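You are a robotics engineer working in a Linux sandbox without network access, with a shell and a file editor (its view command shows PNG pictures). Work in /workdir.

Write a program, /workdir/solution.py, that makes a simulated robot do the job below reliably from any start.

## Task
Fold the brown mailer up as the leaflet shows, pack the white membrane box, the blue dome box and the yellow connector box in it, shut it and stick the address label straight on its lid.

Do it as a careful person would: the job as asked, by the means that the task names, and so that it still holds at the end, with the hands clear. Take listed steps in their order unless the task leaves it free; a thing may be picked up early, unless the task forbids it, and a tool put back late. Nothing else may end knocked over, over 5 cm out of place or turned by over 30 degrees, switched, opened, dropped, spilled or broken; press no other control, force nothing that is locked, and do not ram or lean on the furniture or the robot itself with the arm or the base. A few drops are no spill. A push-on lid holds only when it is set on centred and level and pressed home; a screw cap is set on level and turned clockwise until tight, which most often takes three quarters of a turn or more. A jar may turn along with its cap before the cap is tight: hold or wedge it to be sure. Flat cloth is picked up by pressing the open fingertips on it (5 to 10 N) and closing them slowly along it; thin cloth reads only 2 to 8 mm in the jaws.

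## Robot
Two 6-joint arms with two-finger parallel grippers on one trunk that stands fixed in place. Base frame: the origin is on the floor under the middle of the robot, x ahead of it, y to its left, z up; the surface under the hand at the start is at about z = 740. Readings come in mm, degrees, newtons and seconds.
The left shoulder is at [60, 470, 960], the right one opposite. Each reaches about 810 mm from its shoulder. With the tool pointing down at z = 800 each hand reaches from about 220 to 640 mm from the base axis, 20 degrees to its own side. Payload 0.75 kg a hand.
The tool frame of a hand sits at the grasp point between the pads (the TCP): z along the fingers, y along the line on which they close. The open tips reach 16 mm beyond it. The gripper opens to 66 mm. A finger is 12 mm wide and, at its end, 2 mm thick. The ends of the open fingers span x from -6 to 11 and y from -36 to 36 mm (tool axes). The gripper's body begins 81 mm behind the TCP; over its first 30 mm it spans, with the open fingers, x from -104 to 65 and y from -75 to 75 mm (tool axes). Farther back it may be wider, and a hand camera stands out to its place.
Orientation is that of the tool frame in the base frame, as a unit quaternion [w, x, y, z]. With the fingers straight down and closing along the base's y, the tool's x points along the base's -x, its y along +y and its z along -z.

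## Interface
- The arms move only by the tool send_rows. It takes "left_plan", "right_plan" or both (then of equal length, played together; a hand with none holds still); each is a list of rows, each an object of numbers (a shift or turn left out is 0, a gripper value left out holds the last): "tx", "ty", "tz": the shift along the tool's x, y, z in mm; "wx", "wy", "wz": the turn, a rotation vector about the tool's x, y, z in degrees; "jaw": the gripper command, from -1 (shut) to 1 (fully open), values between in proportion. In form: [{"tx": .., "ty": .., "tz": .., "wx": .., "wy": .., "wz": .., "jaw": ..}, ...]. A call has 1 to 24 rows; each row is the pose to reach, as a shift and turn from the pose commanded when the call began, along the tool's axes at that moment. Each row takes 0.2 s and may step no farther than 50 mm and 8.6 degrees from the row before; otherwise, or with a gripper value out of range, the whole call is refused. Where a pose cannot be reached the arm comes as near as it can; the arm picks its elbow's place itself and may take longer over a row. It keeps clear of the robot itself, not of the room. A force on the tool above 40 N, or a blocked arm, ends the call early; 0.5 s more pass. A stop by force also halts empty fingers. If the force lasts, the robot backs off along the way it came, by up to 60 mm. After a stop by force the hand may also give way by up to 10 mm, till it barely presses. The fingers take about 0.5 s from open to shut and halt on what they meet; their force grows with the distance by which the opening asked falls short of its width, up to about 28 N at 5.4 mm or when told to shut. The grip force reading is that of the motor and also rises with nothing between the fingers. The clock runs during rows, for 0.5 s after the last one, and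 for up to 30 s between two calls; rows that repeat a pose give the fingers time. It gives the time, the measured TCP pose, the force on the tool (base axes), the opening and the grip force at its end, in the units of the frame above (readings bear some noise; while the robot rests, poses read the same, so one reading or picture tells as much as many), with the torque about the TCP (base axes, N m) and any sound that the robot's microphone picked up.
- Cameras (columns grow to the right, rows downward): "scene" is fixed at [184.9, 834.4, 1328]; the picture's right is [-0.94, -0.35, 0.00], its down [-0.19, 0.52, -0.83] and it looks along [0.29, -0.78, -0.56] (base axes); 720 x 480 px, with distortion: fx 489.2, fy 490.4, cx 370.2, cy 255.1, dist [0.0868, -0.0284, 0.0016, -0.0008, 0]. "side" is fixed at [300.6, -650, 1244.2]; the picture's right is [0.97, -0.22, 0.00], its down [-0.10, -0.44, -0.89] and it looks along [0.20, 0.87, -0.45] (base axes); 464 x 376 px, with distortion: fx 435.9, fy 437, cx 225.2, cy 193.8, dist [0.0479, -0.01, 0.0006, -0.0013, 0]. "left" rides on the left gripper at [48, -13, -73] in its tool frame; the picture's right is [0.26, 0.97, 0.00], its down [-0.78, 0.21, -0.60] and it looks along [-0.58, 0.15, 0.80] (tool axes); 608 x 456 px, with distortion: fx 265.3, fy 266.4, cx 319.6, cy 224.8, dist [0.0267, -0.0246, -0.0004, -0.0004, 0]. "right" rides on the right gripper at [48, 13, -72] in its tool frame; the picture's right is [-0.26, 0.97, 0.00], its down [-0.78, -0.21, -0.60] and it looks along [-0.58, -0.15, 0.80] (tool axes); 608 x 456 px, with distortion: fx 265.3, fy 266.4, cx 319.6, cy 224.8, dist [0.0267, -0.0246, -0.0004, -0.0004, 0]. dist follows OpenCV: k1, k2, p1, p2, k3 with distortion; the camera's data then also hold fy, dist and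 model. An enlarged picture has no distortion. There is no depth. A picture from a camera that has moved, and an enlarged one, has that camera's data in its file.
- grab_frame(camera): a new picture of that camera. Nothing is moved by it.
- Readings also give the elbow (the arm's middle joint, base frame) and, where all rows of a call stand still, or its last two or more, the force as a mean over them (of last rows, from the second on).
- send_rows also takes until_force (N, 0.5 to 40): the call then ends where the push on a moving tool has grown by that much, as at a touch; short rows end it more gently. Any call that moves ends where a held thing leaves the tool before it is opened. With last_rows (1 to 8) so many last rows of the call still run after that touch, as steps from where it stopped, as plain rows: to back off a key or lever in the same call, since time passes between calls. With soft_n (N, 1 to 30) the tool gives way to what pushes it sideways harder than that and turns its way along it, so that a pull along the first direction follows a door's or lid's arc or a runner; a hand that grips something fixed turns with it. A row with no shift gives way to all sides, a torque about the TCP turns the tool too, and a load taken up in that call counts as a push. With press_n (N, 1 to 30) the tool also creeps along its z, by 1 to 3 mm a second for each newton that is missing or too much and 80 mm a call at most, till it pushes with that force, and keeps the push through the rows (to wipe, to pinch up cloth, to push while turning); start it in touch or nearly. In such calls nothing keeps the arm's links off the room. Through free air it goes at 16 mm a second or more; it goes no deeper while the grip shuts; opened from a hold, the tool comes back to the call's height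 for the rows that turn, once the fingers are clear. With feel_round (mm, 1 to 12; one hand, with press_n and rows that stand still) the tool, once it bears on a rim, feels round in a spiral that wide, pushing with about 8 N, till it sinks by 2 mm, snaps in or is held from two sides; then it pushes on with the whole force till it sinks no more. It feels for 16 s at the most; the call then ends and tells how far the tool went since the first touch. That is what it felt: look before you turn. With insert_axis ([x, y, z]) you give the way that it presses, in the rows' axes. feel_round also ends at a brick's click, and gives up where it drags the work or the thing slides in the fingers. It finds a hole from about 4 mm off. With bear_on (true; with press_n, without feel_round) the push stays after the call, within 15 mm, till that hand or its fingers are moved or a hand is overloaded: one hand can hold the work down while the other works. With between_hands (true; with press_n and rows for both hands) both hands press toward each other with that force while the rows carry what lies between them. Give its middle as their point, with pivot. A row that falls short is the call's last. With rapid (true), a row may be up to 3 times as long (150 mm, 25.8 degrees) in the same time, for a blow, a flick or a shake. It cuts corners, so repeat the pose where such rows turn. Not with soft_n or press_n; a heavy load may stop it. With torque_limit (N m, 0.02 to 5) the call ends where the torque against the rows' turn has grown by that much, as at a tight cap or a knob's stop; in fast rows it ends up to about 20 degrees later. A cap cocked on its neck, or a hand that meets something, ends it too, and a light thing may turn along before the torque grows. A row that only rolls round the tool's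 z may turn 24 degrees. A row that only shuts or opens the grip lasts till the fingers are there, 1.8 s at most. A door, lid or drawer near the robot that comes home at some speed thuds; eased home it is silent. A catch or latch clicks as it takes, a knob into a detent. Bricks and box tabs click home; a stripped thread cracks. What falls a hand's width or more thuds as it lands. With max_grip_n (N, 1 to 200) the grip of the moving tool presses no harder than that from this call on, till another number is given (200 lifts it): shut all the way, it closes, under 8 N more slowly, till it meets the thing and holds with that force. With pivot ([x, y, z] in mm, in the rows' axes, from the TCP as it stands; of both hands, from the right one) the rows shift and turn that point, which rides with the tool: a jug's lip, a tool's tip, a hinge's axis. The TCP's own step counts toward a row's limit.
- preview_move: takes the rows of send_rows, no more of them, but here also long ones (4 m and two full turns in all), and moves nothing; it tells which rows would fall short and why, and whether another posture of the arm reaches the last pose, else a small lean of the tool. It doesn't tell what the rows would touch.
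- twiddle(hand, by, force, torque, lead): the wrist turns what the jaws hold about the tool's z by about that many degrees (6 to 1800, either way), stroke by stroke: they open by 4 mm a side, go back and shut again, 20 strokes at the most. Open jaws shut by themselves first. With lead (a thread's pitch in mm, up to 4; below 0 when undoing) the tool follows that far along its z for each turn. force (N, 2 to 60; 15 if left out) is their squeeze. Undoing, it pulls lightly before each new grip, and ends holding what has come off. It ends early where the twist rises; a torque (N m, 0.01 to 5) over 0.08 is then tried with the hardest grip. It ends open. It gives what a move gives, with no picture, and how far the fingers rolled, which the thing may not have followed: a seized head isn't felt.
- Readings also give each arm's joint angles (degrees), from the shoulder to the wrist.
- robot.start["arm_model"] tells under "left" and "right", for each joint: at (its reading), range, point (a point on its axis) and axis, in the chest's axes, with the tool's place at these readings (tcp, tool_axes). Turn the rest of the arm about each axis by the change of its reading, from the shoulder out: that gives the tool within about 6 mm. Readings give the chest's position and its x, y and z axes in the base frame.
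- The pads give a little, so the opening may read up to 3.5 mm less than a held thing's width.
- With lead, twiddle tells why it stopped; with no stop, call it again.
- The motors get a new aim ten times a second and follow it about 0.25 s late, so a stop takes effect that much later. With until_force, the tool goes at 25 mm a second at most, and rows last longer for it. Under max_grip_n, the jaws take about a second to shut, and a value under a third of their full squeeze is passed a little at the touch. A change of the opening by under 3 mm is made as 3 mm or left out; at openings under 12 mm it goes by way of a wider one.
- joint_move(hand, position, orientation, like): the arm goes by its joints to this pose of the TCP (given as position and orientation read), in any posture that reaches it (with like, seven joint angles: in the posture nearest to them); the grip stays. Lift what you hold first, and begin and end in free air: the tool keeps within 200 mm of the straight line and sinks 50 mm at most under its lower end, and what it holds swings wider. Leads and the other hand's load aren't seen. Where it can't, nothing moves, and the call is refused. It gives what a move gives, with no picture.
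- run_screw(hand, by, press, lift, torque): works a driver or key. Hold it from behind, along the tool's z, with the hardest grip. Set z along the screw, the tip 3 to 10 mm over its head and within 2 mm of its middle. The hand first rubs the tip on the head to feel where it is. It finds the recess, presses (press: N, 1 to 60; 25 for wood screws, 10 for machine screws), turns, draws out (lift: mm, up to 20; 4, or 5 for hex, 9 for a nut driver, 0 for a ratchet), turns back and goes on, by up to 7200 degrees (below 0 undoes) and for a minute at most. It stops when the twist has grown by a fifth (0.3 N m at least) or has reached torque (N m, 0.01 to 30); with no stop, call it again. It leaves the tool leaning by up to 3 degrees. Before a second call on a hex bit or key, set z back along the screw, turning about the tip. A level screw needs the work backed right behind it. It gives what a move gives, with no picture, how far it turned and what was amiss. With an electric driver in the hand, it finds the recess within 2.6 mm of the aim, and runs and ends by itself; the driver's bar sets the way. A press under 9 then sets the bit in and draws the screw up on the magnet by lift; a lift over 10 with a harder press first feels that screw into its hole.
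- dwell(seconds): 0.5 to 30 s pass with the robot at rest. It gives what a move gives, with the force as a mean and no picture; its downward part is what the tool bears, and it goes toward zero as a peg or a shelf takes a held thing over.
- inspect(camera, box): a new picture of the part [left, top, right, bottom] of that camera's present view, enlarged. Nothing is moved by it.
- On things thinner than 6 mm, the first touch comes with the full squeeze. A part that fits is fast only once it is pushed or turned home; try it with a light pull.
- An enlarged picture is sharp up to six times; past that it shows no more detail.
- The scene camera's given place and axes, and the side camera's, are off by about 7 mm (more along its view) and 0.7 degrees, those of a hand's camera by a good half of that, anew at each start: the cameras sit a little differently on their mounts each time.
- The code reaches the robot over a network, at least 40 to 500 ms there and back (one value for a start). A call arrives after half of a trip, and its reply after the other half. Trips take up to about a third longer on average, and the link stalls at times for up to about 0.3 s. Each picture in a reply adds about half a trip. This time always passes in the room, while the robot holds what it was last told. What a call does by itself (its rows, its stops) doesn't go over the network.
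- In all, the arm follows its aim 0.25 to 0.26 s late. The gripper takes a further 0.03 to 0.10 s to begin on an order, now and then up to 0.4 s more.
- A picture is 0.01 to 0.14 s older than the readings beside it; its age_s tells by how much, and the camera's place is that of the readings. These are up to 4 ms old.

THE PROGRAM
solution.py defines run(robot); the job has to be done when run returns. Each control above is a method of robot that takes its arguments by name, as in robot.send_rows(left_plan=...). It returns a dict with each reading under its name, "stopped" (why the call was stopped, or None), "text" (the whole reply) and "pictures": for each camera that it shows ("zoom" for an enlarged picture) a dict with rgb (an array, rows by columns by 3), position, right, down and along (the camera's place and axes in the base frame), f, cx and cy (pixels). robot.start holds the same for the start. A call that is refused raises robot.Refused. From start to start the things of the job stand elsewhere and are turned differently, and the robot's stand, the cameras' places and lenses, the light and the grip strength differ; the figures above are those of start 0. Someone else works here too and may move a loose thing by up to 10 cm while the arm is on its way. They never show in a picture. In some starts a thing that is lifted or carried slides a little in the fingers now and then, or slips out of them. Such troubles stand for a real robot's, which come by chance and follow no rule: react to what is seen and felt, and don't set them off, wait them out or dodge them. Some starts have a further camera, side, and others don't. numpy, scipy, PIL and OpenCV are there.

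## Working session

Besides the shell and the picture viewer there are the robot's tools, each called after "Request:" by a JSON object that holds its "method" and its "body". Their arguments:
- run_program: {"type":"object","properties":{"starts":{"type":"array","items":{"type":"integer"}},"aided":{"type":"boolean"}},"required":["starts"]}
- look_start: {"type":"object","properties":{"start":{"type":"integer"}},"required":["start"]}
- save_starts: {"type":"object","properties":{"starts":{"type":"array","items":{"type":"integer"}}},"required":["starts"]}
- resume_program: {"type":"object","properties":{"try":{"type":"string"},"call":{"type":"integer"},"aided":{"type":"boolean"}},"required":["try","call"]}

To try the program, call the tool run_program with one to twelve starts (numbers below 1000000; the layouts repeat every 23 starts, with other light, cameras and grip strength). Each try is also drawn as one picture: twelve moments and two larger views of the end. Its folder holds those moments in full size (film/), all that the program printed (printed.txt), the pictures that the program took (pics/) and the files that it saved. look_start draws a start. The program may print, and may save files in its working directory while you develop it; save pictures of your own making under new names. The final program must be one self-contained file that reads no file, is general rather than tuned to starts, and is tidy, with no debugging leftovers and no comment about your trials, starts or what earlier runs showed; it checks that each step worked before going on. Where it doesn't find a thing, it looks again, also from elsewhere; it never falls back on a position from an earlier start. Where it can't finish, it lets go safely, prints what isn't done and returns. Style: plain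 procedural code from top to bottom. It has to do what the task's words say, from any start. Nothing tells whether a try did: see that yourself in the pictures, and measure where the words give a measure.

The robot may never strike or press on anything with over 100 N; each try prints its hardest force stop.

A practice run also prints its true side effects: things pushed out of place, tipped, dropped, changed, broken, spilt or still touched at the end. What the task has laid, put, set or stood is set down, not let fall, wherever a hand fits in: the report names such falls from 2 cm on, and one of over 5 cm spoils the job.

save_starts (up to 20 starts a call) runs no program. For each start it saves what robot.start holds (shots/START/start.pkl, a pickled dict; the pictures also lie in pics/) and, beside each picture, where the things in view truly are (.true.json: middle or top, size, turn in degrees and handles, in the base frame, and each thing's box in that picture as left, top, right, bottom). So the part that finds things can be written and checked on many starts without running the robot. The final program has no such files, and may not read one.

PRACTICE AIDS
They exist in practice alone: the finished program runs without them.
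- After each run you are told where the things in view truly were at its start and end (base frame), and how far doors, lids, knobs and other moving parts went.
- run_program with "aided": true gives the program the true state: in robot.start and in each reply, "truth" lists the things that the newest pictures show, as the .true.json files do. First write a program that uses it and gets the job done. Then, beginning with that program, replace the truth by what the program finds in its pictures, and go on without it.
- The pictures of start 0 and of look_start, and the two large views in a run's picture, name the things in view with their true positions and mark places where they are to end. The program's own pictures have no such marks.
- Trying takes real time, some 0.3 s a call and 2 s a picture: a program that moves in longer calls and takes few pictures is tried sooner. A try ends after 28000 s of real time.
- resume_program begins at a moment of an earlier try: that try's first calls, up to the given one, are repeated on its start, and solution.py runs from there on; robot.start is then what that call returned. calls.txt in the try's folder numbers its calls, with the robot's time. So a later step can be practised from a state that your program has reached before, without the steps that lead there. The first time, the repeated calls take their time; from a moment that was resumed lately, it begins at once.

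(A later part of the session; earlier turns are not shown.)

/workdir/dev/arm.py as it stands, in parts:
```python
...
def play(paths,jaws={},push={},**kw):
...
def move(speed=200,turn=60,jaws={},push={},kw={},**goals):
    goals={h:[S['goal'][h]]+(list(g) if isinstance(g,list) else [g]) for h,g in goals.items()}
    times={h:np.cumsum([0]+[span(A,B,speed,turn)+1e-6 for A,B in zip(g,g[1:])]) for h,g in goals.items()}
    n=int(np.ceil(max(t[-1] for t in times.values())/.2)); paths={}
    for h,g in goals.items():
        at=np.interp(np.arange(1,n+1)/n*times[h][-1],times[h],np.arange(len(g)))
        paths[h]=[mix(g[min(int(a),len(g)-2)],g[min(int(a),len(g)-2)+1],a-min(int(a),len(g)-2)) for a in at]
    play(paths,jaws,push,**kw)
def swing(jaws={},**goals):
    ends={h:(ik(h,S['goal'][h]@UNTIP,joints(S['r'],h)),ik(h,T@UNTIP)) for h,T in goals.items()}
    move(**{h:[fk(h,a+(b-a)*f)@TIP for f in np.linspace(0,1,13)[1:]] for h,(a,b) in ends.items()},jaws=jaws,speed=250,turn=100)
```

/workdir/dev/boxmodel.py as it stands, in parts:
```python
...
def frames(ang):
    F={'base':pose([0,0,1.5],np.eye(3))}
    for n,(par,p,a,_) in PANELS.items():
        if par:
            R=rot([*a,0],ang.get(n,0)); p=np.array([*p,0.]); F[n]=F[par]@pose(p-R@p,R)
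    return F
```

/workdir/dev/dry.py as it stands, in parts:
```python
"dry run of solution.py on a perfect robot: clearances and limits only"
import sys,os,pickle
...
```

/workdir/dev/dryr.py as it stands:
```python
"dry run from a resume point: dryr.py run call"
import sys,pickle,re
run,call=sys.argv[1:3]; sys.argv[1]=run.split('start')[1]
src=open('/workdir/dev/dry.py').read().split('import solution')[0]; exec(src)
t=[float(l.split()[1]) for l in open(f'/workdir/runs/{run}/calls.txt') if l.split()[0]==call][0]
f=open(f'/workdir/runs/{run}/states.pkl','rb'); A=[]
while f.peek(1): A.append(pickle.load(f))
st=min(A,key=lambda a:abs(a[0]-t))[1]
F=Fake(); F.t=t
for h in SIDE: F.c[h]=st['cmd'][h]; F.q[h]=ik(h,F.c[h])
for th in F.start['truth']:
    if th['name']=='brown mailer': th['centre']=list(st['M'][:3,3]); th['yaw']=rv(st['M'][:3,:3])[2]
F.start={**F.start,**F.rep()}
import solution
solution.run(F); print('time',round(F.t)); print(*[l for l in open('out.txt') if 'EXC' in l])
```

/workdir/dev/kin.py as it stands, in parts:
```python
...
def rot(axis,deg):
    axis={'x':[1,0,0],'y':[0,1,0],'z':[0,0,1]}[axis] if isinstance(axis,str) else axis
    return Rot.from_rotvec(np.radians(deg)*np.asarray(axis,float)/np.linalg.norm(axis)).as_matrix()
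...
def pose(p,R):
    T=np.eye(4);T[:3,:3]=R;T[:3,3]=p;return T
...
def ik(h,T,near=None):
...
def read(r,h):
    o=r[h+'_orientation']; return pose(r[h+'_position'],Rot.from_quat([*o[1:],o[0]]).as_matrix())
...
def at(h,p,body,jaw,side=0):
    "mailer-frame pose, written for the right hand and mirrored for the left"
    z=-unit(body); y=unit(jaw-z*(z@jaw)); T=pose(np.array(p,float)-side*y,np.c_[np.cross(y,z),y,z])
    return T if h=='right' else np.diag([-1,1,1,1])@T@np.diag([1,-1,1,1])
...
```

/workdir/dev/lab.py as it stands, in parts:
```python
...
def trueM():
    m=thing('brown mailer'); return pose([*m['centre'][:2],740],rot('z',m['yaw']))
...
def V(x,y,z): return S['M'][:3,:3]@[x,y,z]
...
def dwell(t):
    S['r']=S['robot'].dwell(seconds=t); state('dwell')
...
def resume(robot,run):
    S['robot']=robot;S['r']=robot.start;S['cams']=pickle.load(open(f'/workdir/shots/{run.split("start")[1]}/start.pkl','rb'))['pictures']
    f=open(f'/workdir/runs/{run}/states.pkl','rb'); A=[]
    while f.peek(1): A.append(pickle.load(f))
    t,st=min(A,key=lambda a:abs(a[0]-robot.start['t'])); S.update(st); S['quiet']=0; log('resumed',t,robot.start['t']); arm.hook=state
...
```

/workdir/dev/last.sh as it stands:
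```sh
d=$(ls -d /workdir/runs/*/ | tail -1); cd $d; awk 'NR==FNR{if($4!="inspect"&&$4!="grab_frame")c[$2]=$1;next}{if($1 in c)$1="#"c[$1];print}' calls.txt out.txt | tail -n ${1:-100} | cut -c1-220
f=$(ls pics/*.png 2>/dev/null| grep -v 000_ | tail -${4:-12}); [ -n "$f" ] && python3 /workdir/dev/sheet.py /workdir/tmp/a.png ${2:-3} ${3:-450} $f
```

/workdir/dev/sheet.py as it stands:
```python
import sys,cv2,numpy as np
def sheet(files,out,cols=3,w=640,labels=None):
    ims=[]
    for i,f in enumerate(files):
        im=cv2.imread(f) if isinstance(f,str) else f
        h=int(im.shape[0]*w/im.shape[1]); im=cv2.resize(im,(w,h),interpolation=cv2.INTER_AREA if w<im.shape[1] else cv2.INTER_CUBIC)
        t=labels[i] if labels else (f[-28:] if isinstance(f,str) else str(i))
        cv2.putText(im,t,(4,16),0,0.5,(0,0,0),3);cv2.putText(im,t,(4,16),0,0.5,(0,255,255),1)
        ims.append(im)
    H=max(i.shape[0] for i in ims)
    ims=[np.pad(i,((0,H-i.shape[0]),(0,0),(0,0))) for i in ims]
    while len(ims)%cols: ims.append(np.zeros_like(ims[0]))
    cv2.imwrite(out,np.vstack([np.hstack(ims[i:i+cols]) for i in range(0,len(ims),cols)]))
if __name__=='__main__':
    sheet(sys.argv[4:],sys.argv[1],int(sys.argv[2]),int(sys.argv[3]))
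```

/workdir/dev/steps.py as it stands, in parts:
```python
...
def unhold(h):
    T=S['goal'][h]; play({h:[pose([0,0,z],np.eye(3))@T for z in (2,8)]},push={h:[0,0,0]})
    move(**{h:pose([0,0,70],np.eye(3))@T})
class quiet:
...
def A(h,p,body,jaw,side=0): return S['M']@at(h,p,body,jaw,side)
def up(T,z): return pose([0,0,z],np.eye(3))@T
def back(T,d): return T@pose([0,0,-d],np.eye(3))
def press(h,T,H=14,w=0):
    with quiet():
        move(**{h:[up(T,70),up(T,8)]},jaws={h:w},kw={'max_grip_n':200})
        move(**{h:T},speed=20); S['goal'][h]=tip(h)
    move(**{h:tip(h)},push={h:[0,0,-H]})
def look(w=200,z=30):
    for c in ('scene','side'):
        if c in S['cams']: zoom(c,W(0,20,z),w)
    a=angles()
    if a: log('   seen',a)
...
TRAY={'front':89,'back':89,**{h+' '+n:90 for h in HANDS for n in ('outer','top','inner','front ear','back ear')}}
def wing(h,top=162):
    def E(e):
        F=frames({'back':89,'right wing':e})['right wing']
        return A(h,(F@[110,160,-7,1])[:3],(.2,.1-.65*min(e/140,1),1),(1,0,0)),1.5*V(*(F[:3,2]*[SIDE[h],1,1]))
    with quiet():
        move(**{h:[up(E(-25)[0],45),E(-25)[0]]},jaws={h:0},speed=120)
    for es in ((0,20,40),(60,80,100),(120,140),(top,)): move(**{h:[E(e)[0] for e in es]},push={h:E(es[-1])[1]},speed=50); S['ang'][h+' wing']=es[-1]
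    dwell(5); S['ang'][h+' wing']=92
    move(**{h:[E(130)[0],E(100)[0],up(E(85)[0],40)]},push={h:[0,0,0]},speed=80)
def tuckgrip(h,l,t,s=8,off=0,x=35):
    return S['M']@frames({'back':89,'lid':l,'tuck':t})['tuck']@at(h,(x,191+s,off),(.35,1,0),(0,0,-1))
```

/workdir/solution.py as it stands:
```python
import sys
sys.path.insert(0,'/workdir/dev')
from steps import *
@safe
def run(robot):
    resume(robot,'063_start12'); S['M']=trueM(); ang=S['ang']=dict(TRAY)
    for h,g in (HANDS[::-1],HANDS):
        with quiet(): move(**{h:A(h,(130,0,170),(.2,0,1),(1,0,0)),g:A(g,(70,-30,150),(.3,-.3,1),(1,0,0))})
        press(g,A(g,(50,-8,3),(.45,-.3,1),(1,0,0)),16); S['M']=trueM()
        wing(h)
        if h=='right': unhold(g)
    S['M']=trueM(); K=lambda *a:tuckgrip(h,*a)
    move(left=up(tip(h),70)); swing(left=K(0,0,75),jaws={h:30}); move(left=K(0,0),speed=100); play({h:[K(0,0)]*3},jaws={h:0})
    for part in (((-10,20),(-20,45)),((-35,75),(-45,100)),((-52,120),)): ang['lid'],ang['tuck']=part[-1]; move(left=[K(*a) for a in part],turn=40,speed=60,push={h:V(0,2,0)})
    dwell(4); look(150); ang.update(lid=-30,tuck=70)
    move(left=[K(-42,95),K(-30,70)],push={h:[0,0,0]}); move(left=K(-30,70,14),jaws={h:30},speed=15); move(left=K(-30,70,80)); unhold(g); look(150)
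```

```bash
cd /workdir; python3 - <<'E'
import re
s=open('dev/steps.py').read()
s=s.replace("@at(h,(x,191+s,off),(.35,1,0),(0,0,-1))","@at(h,(x,191+s,off),(.35,1,0),(0,0,1))")
open('dev/steps.py','w').write(s)
s=open('solution.py').read()
s=s.replace("(50,-8,3),(.45,-.3,1)","(50,-12,3),(.3,-.3,1)")
open('solution.py','w').write(s)
E
python3 dev/dryr.py 063_start12 263; ls runs/063_start12 runs/063_start12/pics | head -40
```

```text
line | [9] | right cam-right wing -4
line | [9] | right cam-right wing -3
line | [9] | right cam-right wing -2
line | [14] | right cam-right wing 4
time 433

runs/063_start12:
calls.txt
film
film.png
out.txt
pics
printed.txt
solution.py
states.pkl

runs/063_start12/pics:
315_zoom.json
315_zoom.png
316_zoom.json
316_zoom.png
```

```bash
cd /workdir; cat > solution.py <<'E'
import sys
sys.path.insert(0,'/workdir/dev')
from steps import *
def clamp(h,y=-28,H=12):
    T=A(h,(90,y,36),(0,-.35,1),(1,0,0))
    with quiet():
        move(**{h:[up(T,70),T]},jaws={h:36},speed=120,kw={'max_grip_n':200})
    play({h:[T]*3},jaws={h:0}); play({h:[T]*2},push={h:[0,0,-H]}); S['M']=trueM()
def unclamp(h):
    T=S['goal'][h]
    with quiet():
        play({h:[T]},push={h:[0,0,0]}); play({h:[T]*2},jaws={h:36}); move(**{h:up(T,80)})
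@safe
def run(robot):
    resume(robot,'063_start12'); S['M']=trueM(); ang=S['ang']=dict(TRAY)
    for h,g in (HANDS[::-1],HANDS):
        with quiet(): move(**{h:A(h,(130,0,170),(.2,0,1),(1,0,0)),g:A(g,(110,-30,150),(.1,-.3,1),(1,0,0))})
        clamp(g)
        wing(h)
        if h=='right': unclamp(g)
    S['M']=trueM(); K=lambda *a:tuckgrip(h,*a)
    move(left=up(tip(h),70)); swing(left=K(0,0,75),jaws={h:30}); move(left=K(0,0),speed=100); play({h:[K(0,0)]*3},jaws={h:0})
    for part in (((-10,20),(-20,45)),((-35,75),(-45,100)),((-52,120),)): ang['lid'],ang['tuck']=part[-1]; move(left=[K(*a) for a in part],turn=40,speed=60,push={h:V(0,2,0)})
    dwell(4); look(150); ang.update(lid=-30,tuck=70)
    move(left=[K(-42,95),K(-30,70)],push={h:[0,0,0]}); move(left=K(-30,70,14),jaws={h:30},speed=15); move(left=K(-30,70,80)); unclamp(g); look(150)
E
python3 dev/dryr.py 063_start12 263
```

```text
line | [23] | hands d405-rail 4
time 436
```

```bash
cd /workdir; sed -i 's/move(left=K(-30,70,80)); unclamp(g)/move(left=[K(-30,70,55),K(-30,70,60,0,110)]); unclamp(g)/' solution.py; python3 dev/dryr.py 063_start12 263
```

```text
line | [23] | hands d405-rail 4
time 436
```

```bash
cd /workdir; sed -n '20,25p' solution.py | cut -c1-100
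```

```text
        if h=='right': unclamp(g)
    S['M']=trueM(); K=lambda *a:tuckgrip(h,*a)
    move(left=up(tip(h),70)); swing(left=K(0,0,75),jaws={h:30}); move(left=K(0,0),speed=100); play({
    for part in (((-10,20),(-20,45)),((-35,75),(-45,100)),((-52,120),)): ang['lid'],ang['tuck']=part
    dwell(4); look(150); ang.update(lid=-30,tuck=70)
    move(left=[K(-42,95),K(-30,70)],push={h:[0,0,0]}); move(left=K(-30,70,14),jaws={h:30},speed=15);
```

```bash
cd /workdir; sed -i 's/off=0,x=35):/off=0,x=50):/; s/(x,191+s,off),(.35,1,0)/(x,191+s,off),(.45,1,0)/' dev/steps.py; python3 dev/dryr.py 063_start12 263
```

```text
time 436
```

Request:
{"method": "resume_program", "body": {"try": "063_start12", "call": 263, "aided": true}}

```text
start 12: the program ran to its end; ended at 439 s after 43 calls; force stops 0; side effects: none; picture: runs/064_start12/film.png
truly, at the start (base frame, mm): brown mailer middle [395.0, 18.0, 741.0], turned -88.0 degrees; white membrane box middle [310.0, 208.0, 748.0], turned -102.0 degrees; brown mailer inside top [399.0, 18.0, 743.0], turned -88.0 degrees; blue dome box middle [494.0, 276.0, 748.0], turned -14.0 degrees; yellow connector box middle [623.0, 177.0, 748.0], turned -95.0 degrees; address label middle [299.0, -358.0, 815.0], turned -80.0 degrees; brown mailer right front ear middle [328.0, -95.0, 741.0], turned to -0.0 degrees (shut 90.0, open 0.0); brown mailer right outer wall middle [400.0, -100.0, 741.0], turned to -0.0 degrees (shut 90.0, open 0.0); brown mailer right wall top middle [401.0, -128.0, 741.0], turned to 0.0 degrees (shut 90.0, open 0.0); brown mailer right inner wall middle [402.0, -155.0, 741.0], turned to 0.0 degrees (shut 90.0, open 0.0); brown mailer front wall middle [322.0, 15.0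, 741.0], turned to 0.0 degrees (shut 90.0, open 0.0); brown mailer right back ear middle [471.0, -90.0, 741.0], turned to 0.0 degrees (shut 90.0, open 0.0); brown mailer back wall middle [468.0, 21.0, 741.0], turned to -0.0 degrees (shut 90.0, open 0.0); brown mailer left inner wall middle [388.0, 191.0, 741.0], turned to 0.0 degrees (shut 90.0, open 0.0); brown mailer left wall top middle [389.0, 164.0, 741.0], turned to 0.0 degrees (shut 90.0, open 0.0); brown mailer right lid wing middle [544.0, -76.0, 741.0], turned to 0.0 degrees (shut 90.0, open 0.0)
truly, at the end (base frame, mm): brown mailer middle [353.0, 5.0, 741.0], turned -84.0 degrees; white membrane box middle [329.0, 422.0, 748.0], turned -180.0 degrees; brown mailer inside top [357.0, 6.0, 743.0], turned -84.0 degrees; blue dome box middle [515.0, 199.0, 748.0], turned -10.0 degrees; yellow connector box middle [623.0, 177.0, 748.0], turned -95.0 degrees; address label middle [299.0, -358.0, 815.0], turned -80.0 degrees; brown mailer right lid wing middle [385.0, -86.0, 833.0], turned to 47.2 degrees (shut 90.0, open 0.0); brown mailer right wall top middle [361.0, -84.0, 791.0], turned to 85.5 degrees (shut 90.0, open 0.0); brown mailer left lid wing middle [378.0, 108.0, 836.0], turned to 1.4 degrees (shut 90.0, open 0.0); brown mailer right front ear middle [334.0, -87.0, 765.0], turned to 89.4 degrees (shut 90.0, open 0.0); brown mailer tuck flap middle [371.0, 7.0, 901.0], turned to 1.5 degrees (shut 90.0, open 0.0); brown mailer right inner wall middle [361.0, -81.0, 767.0], turned to 93.7 degrees (shut 90.0, open 0.0); brown mailer right outer wall middle [362.0, -88.0, 766.0], turned to 89.4 degrees (shut 90.0, open 0.0); brown mailer lid middle [389.0, 9.0, 836.0], turned to 13.7 degrees (shut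 90.0, open 0.0); brown mailer right back ear middle [389.0, -82.0, 764.0], turned to 89.4 degrees (shut 90.0, open 0.0); brown mailer front wall middle [304.0, 1.0, 766.0], turned to 89.2 degrees (shut 90.0, open 0.0)
truly, parts that move: brown mailer right front ear turns from 90 (shut) to 0 (open) degrees: -0 at the start, -0 to 90 on the way, 89.4 at the end; brown mailer right outer wall turns from 90 (shut) to 0 (open) degrees: -0 at the start, -0 to 90.5 on the way, 89.4 at the end; brown mailer right wall top turns from 90 (shut) to 0 (open) degrees: 0 at the start, 0 to 86.6 on the way, 85.5 at the end; brown mailer right inner wall turns from 90 (shut) to 0 (open) degrees: 0 at the start, 0 to 96.9 on the way, 93.7 at the end; brown mailer front wall turns from 90 (shut) to 0 (open) degrees: 0 at the start, 0 to 89.4 on the way, 89.2 at the end; brown mailer right back ear turns from 90 (shut) to 0 (open) degrees: 0 at the start, 0 to 90.1 on the way, 89.4 at the end; brown mailer back wall turns from 90 (shut) to 0 (open) degrees: -0 at the start, -0 to 91.1 on the way, 90.9 at the end; brown mailer left inner wall turns from 90 (shut) to 0 (open) degrees: 0 at the start, 0 to 109.6 on the way, 95.9 at the end
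```

```bash
cd /workdir; bash dev/last.sh 60 2 500 4
```

```text
resumed 377.1 377.1
#266 8 l-91,-28,35 e-1,0,-1 w9/20 F2 354,7,742,-84,0
#267 8 l-91,-28,35 e-1,0,-1 w9/20 F7
#269 19 r109,38,113 e2,0,-0 w0/15 F-0 350,6,743,-86,1 rlw=8
#270 19 r87,27,116 e3,5,3 w0/16 F-0 353,9,744,-84,1 lfe=90 rlw=72
#271 19 r77,41,115 e12,14,2 w0/16 F4 358,12,742,-81,0 l=6 rlw=96
#272 19 r73,52,116 e16,17,3 w0/16 F4 361,14,742,-79,0 l=3 rlw=99
#273 19 dwell r72,53,117 e15,18,3 w0/16 F3 361,15,742,-79,1
#274 19 r91,22,153 e-0,-1,-1 w0/15 F-1 355,11,742,-83,0 rlw=57
#280 8 r90,-28,36 e0,-0,-0 w9/20 F1 354,5,742,-84,0 bw=91 l=1 riw=97
#281 8 r91,-28,35 e1,0,-1 w9/20 F9
#283 19 l-108,38,113 e0,1,-1 w0/15 F-0 352,5,742,-83,0 llw=7 lwt=83
#284 19 l-89,30,116 e-5,9,3 w0/16 F7 353,5,742,-84,0 l=22 llw=2
#285 19 l-80,51,121 e-15,24,8 w0/16 F13 367,-3,743,-90,1 l=24 riw=95 tf=8
#286 19 l-75,61,122 e-18,25,9 w0/15 F14 373,-7,743,-93,1 llw=3 rlw=56 rwt=86
#287 19 dwell l-75,62,120 e-17,26,7 w0/15 F11 374,-8,743,-94,1 rlw=52 tf=7
#288 19 l-91,23,153 e1,-0,-0 w0/16 F-2 355,-1,742,-82,0 l=11 llw=2 tf=1
#289 22 l-96,26,223 e-1,0,0 w0/16 F-2 356,-1,742,-83,0
#290 22 l-51,54,219 e-1,2,-0 w30/0 F-0
#291 22 l-51,51,152 e-1,0,-0 w30/0 F2
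#292 22 l-51,51,149 e-1,-0,-3 w0/15 F1
#293 23 l-57,89,143 e-7,9,-3 w0/15 F-1 357,-1,741,-83,0
#294 23 l-61,124,122 e-11,14,2 w0/15 F6 359,-2,741,-85,0 l=12
#295 23 l-54,130,130 e-4,13,20 w0/16 F21 374,-8,741,-93,0 l=28 tf=6
#296 24 dwell l-54,129,129 e-4,12,19 w0/16 F20 rlw=50
#299 25 l-49,94,136 e1,1,-1 w0/15 F-2 361,-2,742,-85,0 l=14 riw=94 rlw=47 tf=2
#300 25 l-52,79,130 e-2,3,-2 w30/0 F-2 360,-2,742,-85,0 l=20
#301 25 l-110,48,167 e-0,1,-1 w30/0 F-0 l=14
```

View /workdir/tmp/a.png

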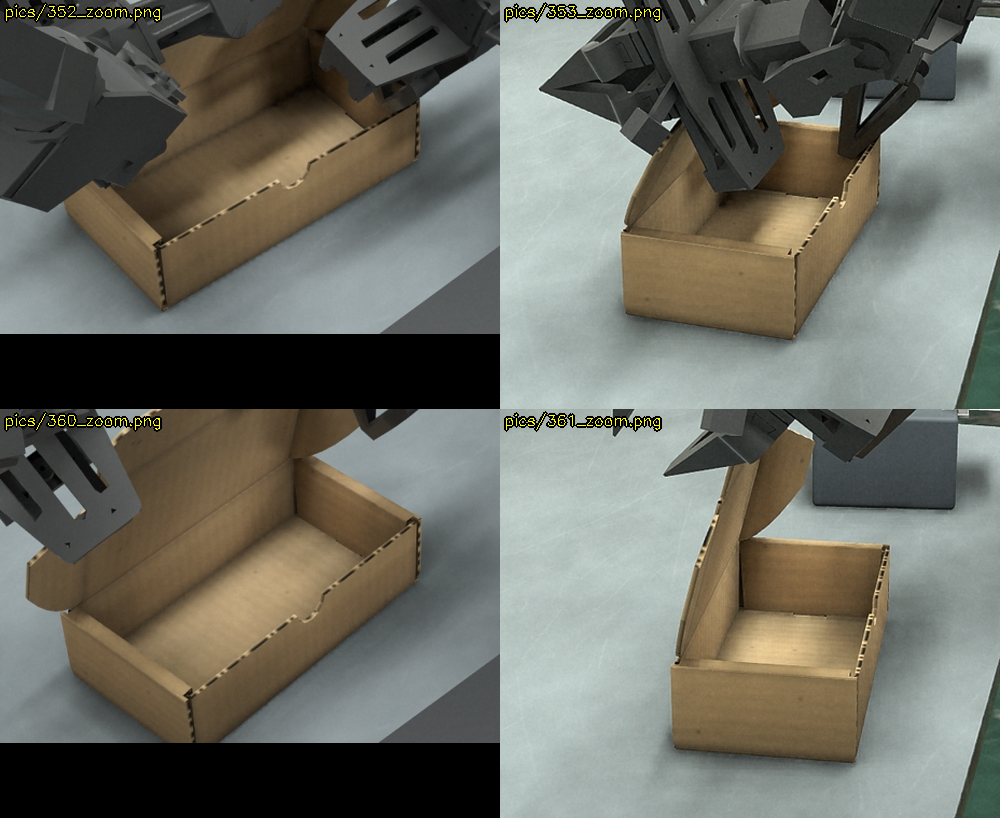

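```bash
cd /workdir
python3 - <<'E'
s=open('dev/steps.py').read()
s=s[:s.index('def wing(h')]
s+='''def clamp(h,y=-28,H=12):
    T=A(h,(90,y,36),(0,-.35,1),(1,0,0))
    with quiet():
        move(**{h:[up(T,70),T]},jaws={h:36},speed=120,kw={'max_grip_n':200})
        play({h:[T]*3},jaws={h:0})
    play({h:[T]*2},push={h:[0,0,-H]}); S['M']=trueM()
def unclamp(h):
    T=S['goal'][h]
    with quiet():
        play({h:[T]},push={h:[0,0,0]}); play({h:[T]*2},jaws={h:36}); move(**{h:up(T,80)})
def on(h,panel,ang,p,body,jaw=(0,0,1)):
    return S['M']@frames({'back':89,**ang})[panel]@at(h,p,body,jaw)
def wing(h):
    n=h+' wing'; K=lambda e:on(h,n,{n:e},(107,155,0),(.27,1,0))
    with quiet():
        swing(**{h:back(K(0),50)},jaws={h:36}); move(**{h:K(0)},speed=100); play({h:[K(0)]*3},jaws={h:0})
    move(**{h:[K(e) for e in (25,50,75,105)]}); dwell(2)
    with quiet():
        move(**{h:[K(80),K(58)]}); play({h:[K(58)]*2},jaws={h:24})
    move(**{h:back(K(58),45)}); S['ang'][n]=58
    C=lambda x,d,b=12:(on(h,'lid',{},(x,156,(d-b)/2),(1,1,0)),d+b)
    with quiet():
        T,w=C(125,23); swing(**{h:back(T,30)},jaws={h:w}); move(**{h:T})
    S['ang'][n]=95
    for a in ((85,23),(68,21),(60,14,8)): T,w=C(*a); move(**{h:T},jaws={h:w},speed=40,push={h:V(-SIDE[h],0,0)})
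    T,w=C(60,5,2); play({h:[T]*4},jaws={h:4},push={h:[0,0,0]})
    T,w=C(70,23); move(**{h:T},jaws={h:w},speed=30); move(**{h:back(C(110,23)[0],30)})
def tuck(h):
    K=lambda l,t,s=14:on(h,'tuck',{'lid':l,'tuck':t},(40,191+s,0),(.2,1,0)); ang=S['ang']
    with quiet():
        move(**{h:up(S['goal'][h],90)}); swing(**{h:K(0,0,65)},jaws={h:44}); move(**{h:K(0,0)},speed=100)
    play({h:[K(0,0)]*3},jaws={h:0})
    for part in (((-12,20),(-25,40)),((-40,65),(-56,90))): ang['lid'],ang['tuck']=part[-1]; move(**{h:[K(*a) for a in part]},turn=40,speed=60,push={h:V(0,2,0)})
    dwell(4); ang.update(lid=-33,tuck=52)
    move(**{h:[K(-45,70),K(-33,52)]},push={h:[0,0,0]}); play({h:[K(-33,52)]*2},jaws={h:30}); move(**{h:K(-33,52,70)})
def shut(h):
    C=lambda y,d,b=14,l=-33,k=.5:(on(h,'lid',{'lid':l},(35,y,(d-b)/2),(k,1,0)),d+b); ang=S['ang']
    with quiet():
        T,w=C(235,24); swing(**{h:back(T,20)},jaws={h:w}); move(**{h:T})
    ang['tuck']=105
    for a in ((194,24),(176,22),(167,14,8)): T,w=C(*a); move(**{h:T},jaws={h:w},speed=40)
    T,w=C(167,5,2); play({h:[T]*4},jaws={h:0}); dwell(3)
'''
open('dev/steps.py','w').write(s)
E
cat > solution.py <<'E'
import sys
sys.path.insert(0,'/workdir/dev')
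from steps import *
@safe
def run(robot):
    resume(robot,'063_start12'); S['M']=trueM(); ang=S['ang']=dict(TRAY)
    for h,g in (HANDS[::-1],HANDS):
        with quiet(): swing(**{g:A(g,(110,-40,130),(0,-.35,1),(1,0,0)),h:A(h,(150,0,170),(.2,0,1),(0,-1,0))})
        clamp(g)
        wing(h)
        if h=='right': unclamp(g)
    S['M']=trueM(); tuck(h); look(150); shut(h); look(150)
E
python3 dev/dryr.py 063_start12 263
```

```text
line | [12] | left joint-[ 30.0  66.0  13.0  43.0 107.0 -37.0] 5
line | [12] | left joint-[ 31.0  67.0  13.0  43.0 105.0 -37.0] 5
line | [12] | left joint-[ 32.0  68.0  13.0  43.0 104.0 -37.0] 3
line | [12] | left joint-[ 33.0  59.0  37.0  41.0  93.0 -46.0] 21
line | [12] | left joint-[ 34.0  57.0  44.0  41.0  88.0 -49.0] 25
line | [12] | left joint-[ 34.0  58.0  44.0  41.0  89.0 -49.0] 24
time 458
```

```bash
cd /workdir; sed -i 's/(40,191+s,0),(.2,1,0))/(45,191+s,0),(.4,1,0))/' dev/steps.py; python3 dev/dryr.py 063_start12 263
```

```text
line | [12] | left joint-[ 30.0  66.0  13.0  43.0 107.0 -37.0] 5
line | [12] | left joint-[ 31.0  67.0  13.0  43.0 105.0 -37.0] 5
line | [12] | left joint-[ 32.0  68.0  13.0  43.0 104.0 -37.0] 3
line | [12] | left joint-[ 33.0  59.0  37.0  41.0  93.0 -46.0] 21
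line | [12] | left joint-[ 34.0  57.0  44.0  41.0  88.0 -49.0] 25
line | [12] | left joint-[ 34.0  58.0  44.0  41.0  89.0 -49.0] 24
time 458
```

```bash
cd /workdir; sed -i 's/l=-33,k=.5/l=-33,k=.75/; s/T,w=C(235,24); swing(\*\*{h:back(T,20)},jaws={h:w}); move(\*\*{h:T})/T,w=C(210,24); swing(**{h:back(T,25)},jaws={h:w}); move(**{h:T})/' dev/steps.py; python3 dev/dryr.py 063_start12 263
```

```text
time 457
```

Request:
{"method": "resume_program", "body": {"try": "063_start12", "call": 263, "aided": true}}

```text
start 12: the program ran to its end; ended at 461 s after 64 calls; force stops 0; side effects: pk box right side is still touched; pk box right inner is still touched; picture: runs/065_start12/film.png
truly, at the start (base frame, mm): brown mailer middle [395.0, 18.0, 741.0], turned -88.0 degrees; white membrane box middle [310.0, 208.0, 748.0], turned -102.0 degrees; brown mailer inside top [399.0, 18.0, 743.0], turned -88.0 degrees; blue dome box middle [494.0, 276.0, 748.0], turned -14.0 degrees; yellow connector box middle [623.0, 177.0, 748.0], turned -95.0 degrees; address label middle [299.0, -358.0, 815.0], turned -80.0 degrees; brown mailer right front ear middle [328.0, -95.0, 741.0], turned to -0.0 degrees (shut 90.0, open 0.0); brown mailer right outer wall middle [400.0, -100.0, 741.0], turned to -0.0 degrees (shut 90.0, open 0.0); brown mailer right wall top middle [401.0, -128.0, 741.0], turned to 0.0 degrees (shut 90.0, open 0.0); brown mailer right inner wall middle [402.0, -155.0, 741.0], turned to 0.0 degrees (shut 90.0, open 0.0); brown mailer front wall middle [322.0, 15.0, 741.0], turned to 0.0 degrees (shut 90.0, open 0.0); brown mailer right back ear middle [471.0, -90.0, 741.0], turned to 0.0 degrees (shut 90.0, open 0.0);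 brown mailer back wall middle [468.0, 21.0, 741.0], turned to -0.0 degrees (shut 90.0, open 0.0); brown mailer left inner wall middle [388.0, 191.0, 741.0], turned to 0.0 degrees (shut 90.0, open 0.0); brown mailer left wall top middle [389.0, 164.0, 741.0], turned to 0.0 degrees (shut 90.0, open 0.0); brown mailer right lid wing middle [544.0, -76.0, 741.0], turned to 0.0 degrees (shut 90.0, open 0.0)
truly, at the end (base frame, mm): brown mailer middle [351.0, 5.0, 741.0], turned -82.0 degrees; white membrane box middle [329.0, 422.0, 748.0], turned -180.0 degrees; brown mailer inside top [355.0, 6.0, 743.0], turned -82.0 degrees; blue dome box middle [515.0, 199.0, 748.0], turned -10.0 degrees; yellow connector box middle [623.0, 177.0, 748.0], turned -95.0 degrees; address label middle [299.0, -358.0, 815.0], turned -80.0 degrees; brown mailer right front ear middle [335.0, -88.0, 765.0], turned to 89.6 degrees (shut 90.0, open 0.0); brown mailer right wall top middle [363.0, -84.0, 791.0], turned to 83.7 degrees (shut 90.0, open 0.0); brown mailer right inner wall middle [362.0, -81.0, 767.0], turned to 96.8 degrees (shut 90.0, open 0.0); brown mailer right outer wall middle [363.0, -87.0, 766.0], turned to 90.2 degrees (shut 90.0, open 0.0); brown mailer lid middle [416.0, 14.0, 834.0], turned to -23.4 degrees (shut 90.0, open 0.0); brown mailer tuck flap middle [426.0, 15.0, 897.0], turned to 42.8 degrees (shut 90.0, open 0.0); brown mailer right back ear middle [390.0, -80.0, 764.0], turned to 89.6 degrees (shut 90.0, open 0.0); brown mailer left lid wing middle [389.0, 93.0, 841.0], turned to 90.8 degrees (shut 90.0, open 0.0); brown mailer front wall middle [302.0, -1.0, 766.0], turned to 89.3 degrees (shut 90.0, open 0.0); brown mailer right lid wing middle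 [411.0, -69.0, 841.0], turned to 91.0 degrees (shut 90.0, open 0.0)
truly, parts that move: brown mailer right front ear turns from 90 (shut) to 0 (open) degrees: -0 at the start, -0 to 89.7 on the way, 89.6 at the end; brown mailer right outer wall turns from 90 (shut) to 0 (open) degrees: -0 at the start, -0 to 90.3 on the way, 90.2 at the end; brown mailer right wall top turns from 90 (shut) to 0 (open) degrees: 0 at the start, 0 to 84 on the way, 83.7 at the end; brown mailer right inner wall turns from 90 (shut) to 0 (open) degrees: 0 at the start, 0 to 97.1 on the way, 96.8 at the end; brown mailer front wall turns from 90 (shut) to 0 (open) degrees: 0 at the start, 0 to 89.4 on the way, 89.3 at the end; brown mailer right back ear turns from 90 (shut) to 0 (open) degrees: 0 at the start, 0 to 89.7 on the way, 89.6 at the end; brown mailer back wall turns from 90 (shut) to 0 (open) degrees: -0 at the start, -0 to 89.7 on the way, 89.6 at the end; brown mailer left inner wall turns from 90 (shut) to 0 (open) degrees: 0 at the start, 0 to 96.4 on the way, 94.7 at the end
```

```bash
cd /workdir; bash dev/last.sh 60 2 500 4
```

```text
resumed 377.1 377.1
#267 9 l-91,-27,35 e-1,1,-1 w9/20 F7 355,7,742,-84,0
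#271 10 r71,21,107 e-5,-5,-1 w2/20 F-1 353,8,742,-84,0 l=-1 rlw=102
#272 10 dwell r70,21,107 e-5,-5,-1 w2/20 F-0 353,8,742,-84,1
#275 10 r101,19,153 e-0,-0,1 w24/0 F-3 354,9,742,-84,0 rlw=56
#278 10 r86,47,108 e1,2,-1 w35/0 F0 353,9,743,-84,1 rlw=77
#279 10 r68,45,108 e0,-0,-1 w35/0 F0 354,10,744,-83,2 lbe=90 liw=95 lwt=86 rlw=113
#280 10 r59,46,108 e-1,-1,-1 w23/1 F1 355,10,744,-83,2 l=-4 rlw=132
#281 10 r60,49,108 e-0,-0,-1 w5/3 F0 354,10,744,-83,2 l=0 rlw=172
#282 10 r70,44,107 e0,-1,-2 w35/0 F-3 354,10,742,-83,1 l=-1 rlw=113
#283 10 r130,46,129 e-1,0,-1 w35/0 F-2 354,10,742,-83,0 bw=90 rlw=91
#290 9 r90,-29,35 e0,-1,-1 w9/20 F11 353,5,741,-84,0 riw=97
#294 10 l-75,26,107 e0,0,-1 w2/20 F-0 354,5,742,-84,0 llw=104 lwt=84
#295 10 dwell l-75,26,108 e0,-0,-1 w2/20 F-0
#298 10 l-101,19,151 e1,-1,-1 w24/0 F-1 354,5,741,-84,0 llw=57
#301 10 l-87,46,108 e-2,1,-1 w36/0 F2 354,5,742,-84,0 llw=90
#302 10 l-66,43,106 e2,-3,-3 w33/1 F2 355,4,742,-85,0 llw=128
#303 10 l-59,45,106 e1,-2,-3 w22/1 F1 llw=145
#304 10 l-59,47,108 e1,-1,-1 w6/7 F0 354,5,742,-84,1 llw=172
#305 10 l-71,42,105 e-1,-3,-4 w35/0 F-2 355,5,742,-85,1 llw=122
#306 10 l-133,46,129 e-1,0,-1 w35/0 F-2 355,5,742,-85,0 llw=91
#310 12 l-45,50,156 e-0,-2,-2 w2/20 F0
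#311 12 l-41,83,151 e4,-3,3 w3/20 F3 358,4,742,-86,0 l=-13 tf=26
#312 12 l-40,121,120 e5,2,7 w2/20 F5 358,4,741,-87,0 l=-45 tf=81
#313 12 dwell l-41,121,118 e4,2,6 w2/20 F4 358,4,741,-86,0 l=-48 tf=83
#314 12 l-43,97,140 e2,0,-1 w2/20 F-0 357,4,741,-85,0 l=-32 tf=51
#315 12 l-44,83,135 e1,-1,-2 w30/0 F-0 l=-25 tf=46
#316 12 l-44,66,187 e1,0,-3 w30/0 F-3
#321 12 l-37,115,121 e-1,1,-1 w38/0 F-1 356,4,741,-85,0 l=-20 tf=39
#322 12 l-36,113,120 e-1,8,12 w35/1 F6
#323 12 l-37,113,122 e-2,18,19 w23/1 F14 l=-29
#324 12 l-44,105,121 e-9,18,12 w0/15 F10 350,5,741,-82,0 l=-44 tf=43
#325 12 dwell l-36,85,106 e-1,-2,-3 w0/15 F0 351,5,741,-82,0 l=-23
```

```bash
cd /workdir
python3 - <<'E'
s=open('dev/steps.py').read()
s=s[:s.index('def tuck(h')]
s+='''def tuck(h):
    K=lambda l,t,s=14:on(h,'tuck',{'lid':l,'tuck':t},(35,191+s,0),(0,1,0)); ang=S['ang']
    with quiet():
        move(**{h:up(S['goal'][h],90)}); swing(**{h:K(0,0,65)},jaws={h:44}); move(**{h:K(0,0)},speed=100)
    play({h:[K(0,0)]*3},jaws={h:0})
    for part in (((-2,20),(-4,45)),((-6,75),(-8,102))): ang['lid'],ang['tuck']=part[-1]; move(**{h:[K(*a) for a in part]},turn=40,speed=60)
    dwell(4); ang.update(lid=0,tuck=58)
    with quiet():
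        move(**{h:[K(-4,80),K(0,58)]}); play({h:[K(0,58)]*2},jaws={h:24})
    move(**{h:K(0,58,62)})
    C=lambda y,d,b=12:(on(h,'lid',{},(35,y,(d-b)/2),(.2,1,0)),d+b)
    with quiet():
        T,w=C(225,24); swing(**{h:back(T,15)},jaws={h:w})
    move(**{h:T}); ang['tuck']=105
    for a in ((194,24),(176,22),(167,14,8)): T,w=C(*a); move(**{h:T},jaws={h:w},speed=40,push={h:[0,0,-2]})
    T,w=C(167,5,2); play({h:[T]*4},jaws={h:0},push={h:[0,0,0]}); dwell(8)
    T,w=C(180,24); move(**{h:T},jaws={h:w},speed=30); move(**{h:C(225,24)[0]})
def lidback(h):
    K=lambda l,t,s=16,k=0:on(h,'tuck',{'lid':l,'tuck':t},(35,191+s,0),(0,1,0)); ang=S['ang']
'''
open('dev/steps.py','w').write(s)
E
cat > solution.py <<'E'
import sys
sys.path.insert(0,'/workdir/dev')
from steps import *
@safe
def run(robot):
    resume(robot,'065_start12'); S['M']=trueM(); ang=S['ang']; h,g=HANDS
    tuck(h); look(150); dwell(3)
    unclamp(g); S['M']=trueM()
    T=A(g,(94,-5,52),(.42,0,1),(0,-1,0)); swing(right=up(T,70)); press(g,T,12,40); S['M']=trueM()
    K=lambda l:A(h,(frames({'back':89,'lid':l})['lid']@[45,172,-7,1])[:3],(1.2,0,1),(0,-1,0))
    move(left=A(h,(110,90,190),(.6,0,1),(0,-1,0))); move(left=K(-20))
    for ls in ((0,15,30),(45,55),(62,),(68,),(75,),(82,),(88,),(92,)): ang['lid']=ls[-1]; move(left=[K(l) for l in ls],speed=50)
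    play({h:[K(92)]*3},push={h:[0,0,-15]}); dwell(3); look(150)
    unhold(h); dwell(3); unhold(g); look(150)
E
python3 dev/dryr.py 065_start12 306
```

```text
line | [7] | hands d405-fore 4
line | [7] | hands d405-wrist -20 | left wrist-platform 7
line | [7] | hands d405-wrist -24
line | [7] | hands d405-fore -18
time 501
```

```bash
cd /workdir/dev; cat > /tmp/q.py <<'E'
import sys; sys.path.insert(0,'/workdir/dev')
from geo import *
np.set_printoptions(suppress=True,precision=0,linewidth=200)
UNTIP=np.linalg.inv(pose([4,0,16.5],np.eye(3)))
for y0 in (8,110):
  M=pose([355,y0,740],rot('z',-90))
  for k in (0,.3):
    for j in (1,-1):
        print(y0,k,j,*[ik('left',M@frames({'back':89,'tuck':t})['tuck']@at('left',(50,205,0),(k,1,0),(0,0,j))@UNTIP)[3:] for t in (0,25,45,60,75,95)])
E
python3 /tmp/q.py
```

```text
8 0 1 [  1.  85. -40.] [-24.  61. -22.] [-52.  53.   6.] [-74.  57.  28.] [-91.  67.  44.] [-105.   85.   57.]
8 0 -1 [  1.  84. 139.] [-24.  60. 158.] [ -53.   52. -173.] [ -75.   57. -151.] [ -91.   67. -135.] [-106.   85. -122.]
8 0.3 1 [ 14.  64. -49.] [-14.  37. -30.] [-64.  30.  15.] [-96.  40.  46.] [-113.   56.   61.] [-125.   79.   68.]
8 0.3 -1 [ 14.  63. 130.] [-14.  36. 149.] [ -65.   29. -164.] [ -98.   39. -132.] [-115.   56. -118.] [-126.   79. -111.]
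110 0 1 [  1.  73. -48.] [-25.  50. -25.] [-60.  44.  12.] [-85.  51.  40.] [-100.   65.   58.] [-111.   87.   72.]
110 0 -1 [  1.  73. 131.] [-25.  49. 155.] [ -61.   43. -167.] [ -86.   51. -139.] [-101.   65. -121.] [-111.   88. -106.]
110 0.3 1 [ 16.  59. -62.] [ -8.  29. -43.] [-79.  21.  26.] [-115.   37.   62.] [-127.   59.   75.] [-133.   87.   81.]
110 0.3 -1 [ 17.  58. 117.] [ -7.  28. 136.] [ -81.   20. -152.] [-117.   37. -116.] [-129.   59. -104.] [-134.   87.  -98.]
```

```bash
cd /workdir; sed -i "s/K=lambda l,t,s=14:on(h,'tuck',{'lid':l,'tuck':t},(35,191+s,0),(0,1,0))/K=lambda l,t,s=14:on(h,'tuck',{'lid':l,'tuck':t},(55,191+s,0),(.3,1,0))/" dev/steps.py; python3 dev/dryr.py 065_start12 306
```

```text
line | [7] | hands d405-rail -2 | left wrist-platform 7
time 501
```

```bash
cd /workdir; sed -i "s/(((-2,20),(-4,45)),((-6,75),(-8,102)))/(((-4,20),(-8,45)),((-12,75),(-15,98)))/" dev/steps.py; python3 dev/dryr.py 065_start12 306
```

```text
line | [7] | hands d405-rail 5
time 500
```

Request:
{"method": "resume_program", "body": {"try": "065_start12", "call": 306, "aided": true}}

```text
start 12: the program ran to its end; ended at 503 s after 50 calls; force stops 0; side effects: none; picture: runs/066_start12/film.png
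truly, at the start (base frame, mm): brown mailer middle [395.0, 18.0, 741.0], turned -88.0 degrees; white membrane box middle [310.0, 208.0, 748.0], turned -102.0 degrees; brown mailer inside top [399.0, 18.0, 743.0], turned -88.0 degrees; blue dome box middle [494.0, 276.0, 748.0], turned -14.0 degrees; yellow connector box middle [623.0, 177.0, 748.0], turned -95.0 degrees; address label middle [299.0, -358.0, 815.0], turned -80.0 degrees; brown mailer right front ear middle [328.0, -95.0, 741.0], turned to -0.0 degrees (shut 90.0, open 0.0); brown mailer right outer wall middle [400.0, -100.0, 741.0], turned to -0.0 degrees (shut 90.0, open 0.0); brown mailer right wall top middle [401.0, -128.0, 741.0], turned to 0.0 degrees (shut 90.0, open 0.0); brown mailer right inner wall middle [402.0, -155.0, 741.0], turned to 0.0 degrees (shut 90.0, open 0.0); brown mailer front wall middle [322.0, 15.0, 741.0], turned to 0.0 degrees (shut 90.0, open 0.0); brown mailer right back ear middle [471.0, -90.0, 741.0], turned to 0.0 degrees (shut 90.0, open 0.0); brown mailer back wall middle [468.0, 21.0, 741.0], turned to -0.0 degrees (shut 90.0, open 0.0); brown mailer left inner wall middle [388.0, 191.0, 741.0], turned to 0.0 degrees (shut 90.0, open 0.0); brown mailer left wall top middle [389.0, 164.0, 741.0], turned to 0.0 degrees (shut 90.0, open 0.0); brown mailer right lid wing middle [544.0, -76.0, 741.0], turned to 0.0 degrees (shut 90.0, open 0.0)
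truly, at the end (base frame, mm): brown mailer middle [284.0, -8.0, 741.0], turned -48.0 degrees; white membrane box middle [329.0, 422.0, 748.0], turned -180.0 degrees; brown mailer inside top [287.0, -5.0, 743.0], turned -48.0 degrees; blue dome box middle [515.0, 199.0, 748.0], turned -10.0 degrees; yellow connector box middle [623.0, 177.0, 748.0], turned -95.0 degrees; address label middle [299.0, -358.0, 815.0], turned -80.0 degrees; brown mailer tuck flap middle [309.0, 15.0, 902.0], turned to 28.6 degrees (shut 90.0, open 0.0); brown mailer lid middle [318.0, 23.0, 837.0], turned to 1.3 degrees (shut 90.0, open 0.0); brown mailer right lid wing middle [360.0, -49.0, 838.0], turned to 90.9 degrees (shut 90.0, open 0.0); brown mailer left lid wing middle [251.0, 72.0, 837.0], turned to 90.7 degrees (shut 90.0, open 0.0); brown mailer right wall top middle [344.0, -75.0, 791.0], turned to 82.8 degrees (shut 90.0, open 0.0); brown mailer right outer wall middle [347.0, -77.0, 766.0], turned to 89.5 degrees (shut 90.0, open 0.0); brown mailer right inner wall middle [342.0, -72.0, 768.0], turned to 96.3 degrees (shut 90.0, open 0.0); brown mailer right front ear middle [324.0, -93.0, 765.0], turned to 89.4 degrees (shut 90.0, open 0.0); brown mailer right back ear middle [365.0, -56.0, 764.0], turned to 89.4 degrees (shut 90.0, open 0.0); brown mailer back wall middle [320.0, 25.0, 766.0], turned to 90.7 degrees (shut 90.0, open 0.0)
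truly, parts that move: brown mailer right front ear turns from 90 (shut) to 0 (open) degrees: -0 at the start, -0 to 89.7 on the way, 89.4 at the end; brown mailer right outer wall turns from 90 (shut) to 0 (open) degrees: -0 at the start, -0 to 90.3 on the way, 89.5 at the end; brown mailer right wall top turns from 90 (shut) to 0 (open) degrees: 0 at the start, 0 to 84 on the way, 82.8 at the end; brown mailer right inner wall turns from 90 (shut) to 0 (open) degrees: 0 at the start, 0 to 97.1 on the way, 96.3 at the end; brown mailer front wall turns from 90 (shut) to 0 (open) degrees: 0 at the start, 0 to 89.4 on the way, 89.4 at the end; brown mailer right back ear turns from 90 (shut) to 0 (open) degrees: 0 at the start, 0 to 89.7 on the way, 89.4 at the end; brown mailer back wall turns from 90 (shut) to 0 (open) degrees: -0 at the start, -0 to 91.6 on the way, 90.7 at the end; brown mailer left inner wall turns from 90 (shut) to 0 (open) degrees: 0 at the start, 0 to 96.4 on the way, 94.7 at the end
```

```bash
cd /workdir; bash dev/last.sh 60 3 400 6
```

```text
resumed 435.2 435.2
#310 7 l-54,51,155 e1,0,-2 w2/20 F-1 l=-2
#311 7 l-52,50,153 e3,-5,0 w3/20 F1 357,4,741,-86,0 tf=32
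#312 7 l-51,58,144 e4,-3,3 w2/20 F5 l=-8 tf=91
#313 7 dwell l-51,58,144 e4,-3,3 w2/20 F5
#316 7 l-53,-8,164 e2,-0,-3 w24/0 F-2 l=2 tf=51
#318 7 l-34,44,181 e1,-2,3 w36/0 F3 l=-1 tf=40
#319 7 l-35,43,145 e-0,-2,-2 w37/0 F2 l=-2 tf=49
#320 7 l-36,43,125 e-1,-3,-4 w34/0 F1
#321 7 l-37,46,117 e-2,-2,-3 w22/0 F2 357,4,741,-85,0 tf=39
#322 7 l-38,51,118 e-3,2,-2 w3/3 F-0 355,5,742,-84,0 tf=14
#323 7 dwell l-37,52,118 e-2,3,-2 w3/2 F-0 355,4,742,-85,1 l=-4
#324 7 l-36,44,131 e-1,-1,-2 w36/0 F-2 355,4,742,-85,0 l=-2 tf=28
#325 7 l-35,45,176 e0,-1,-2 w36/0 F-2 355,4,741,-85,0
#328 7 dwell l-35,45,179 e0,-0,1 w36/0 F-1
#332 9 r94,-3,121 e-0,2,-1 w36/0 F0 355,5,741,-84,0 rwt=83
#335 9 r95,-5,49 e1,-1,-2 w40/0 F14 355,5,742,-84,0
#336 11 l-111,94,188 e-1,4,-2 w36/0 F0 355,5,741,-84,0
#337 11 l-47,82,116 e-2,-0,-2 w36/0 F1 355,5,742,-84,0 l=2
#338 12 l-48,24,118 e-3,5,-1 w36/0 F-1 325,10,747,-68,4 bw=92 l=7
#339 12 l-45,-7,98 e-0,0,-2 w36/0 F1 297,1,741,-53,0 l=2
#340 12 l-46,-12,91 e-1,0,-2 w36/0 F2 294,0,741,-51,0
#341 12 l-46,-17,84 e-1,-0,-2 w36/0 F-0 291,-2,741,-50,0
#342 12 l-46,-20,75 e-1,-0,-3 w36/0 F3 288,-4,741,-49,0
#343 12 l-46,-23,67 e-1,0,-2 w36/0 F2 287,-6,741,-49,0
#344 12 l-46,-24,59 e-1,0,-2 w36/0 F2 286,-7,741,-49,0
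#345 12 l-47,-25,54 e-2,1,-2 w36/0 F2 285,-7,741,-49,0
#346 13 l-58,-26,38 e-13,-1,-18 w36/0 F1 285,-7,741,-48,0
#347 13 dwell l-59,-27,37 e-14,-2,-19 w36/0 F1 285,-7,741,-49,0
#350 14 l-47,-25,59 e-2,-0,-5 w36/0 F-2 285,-7,741,-48,0
#351 14 l-45,-26,126 e-0,-1,-0 w36/0 F-2 284,-8,741,-48,0
#352 14 dwell l-45,-24,127 e0,1,1 w36/0 F-2
#353 14 r95,-4,57 e1,1,-2 w40/0 F-3
#354 14 r95,-3,121 e1,2,-1 w40/0 F-1
```

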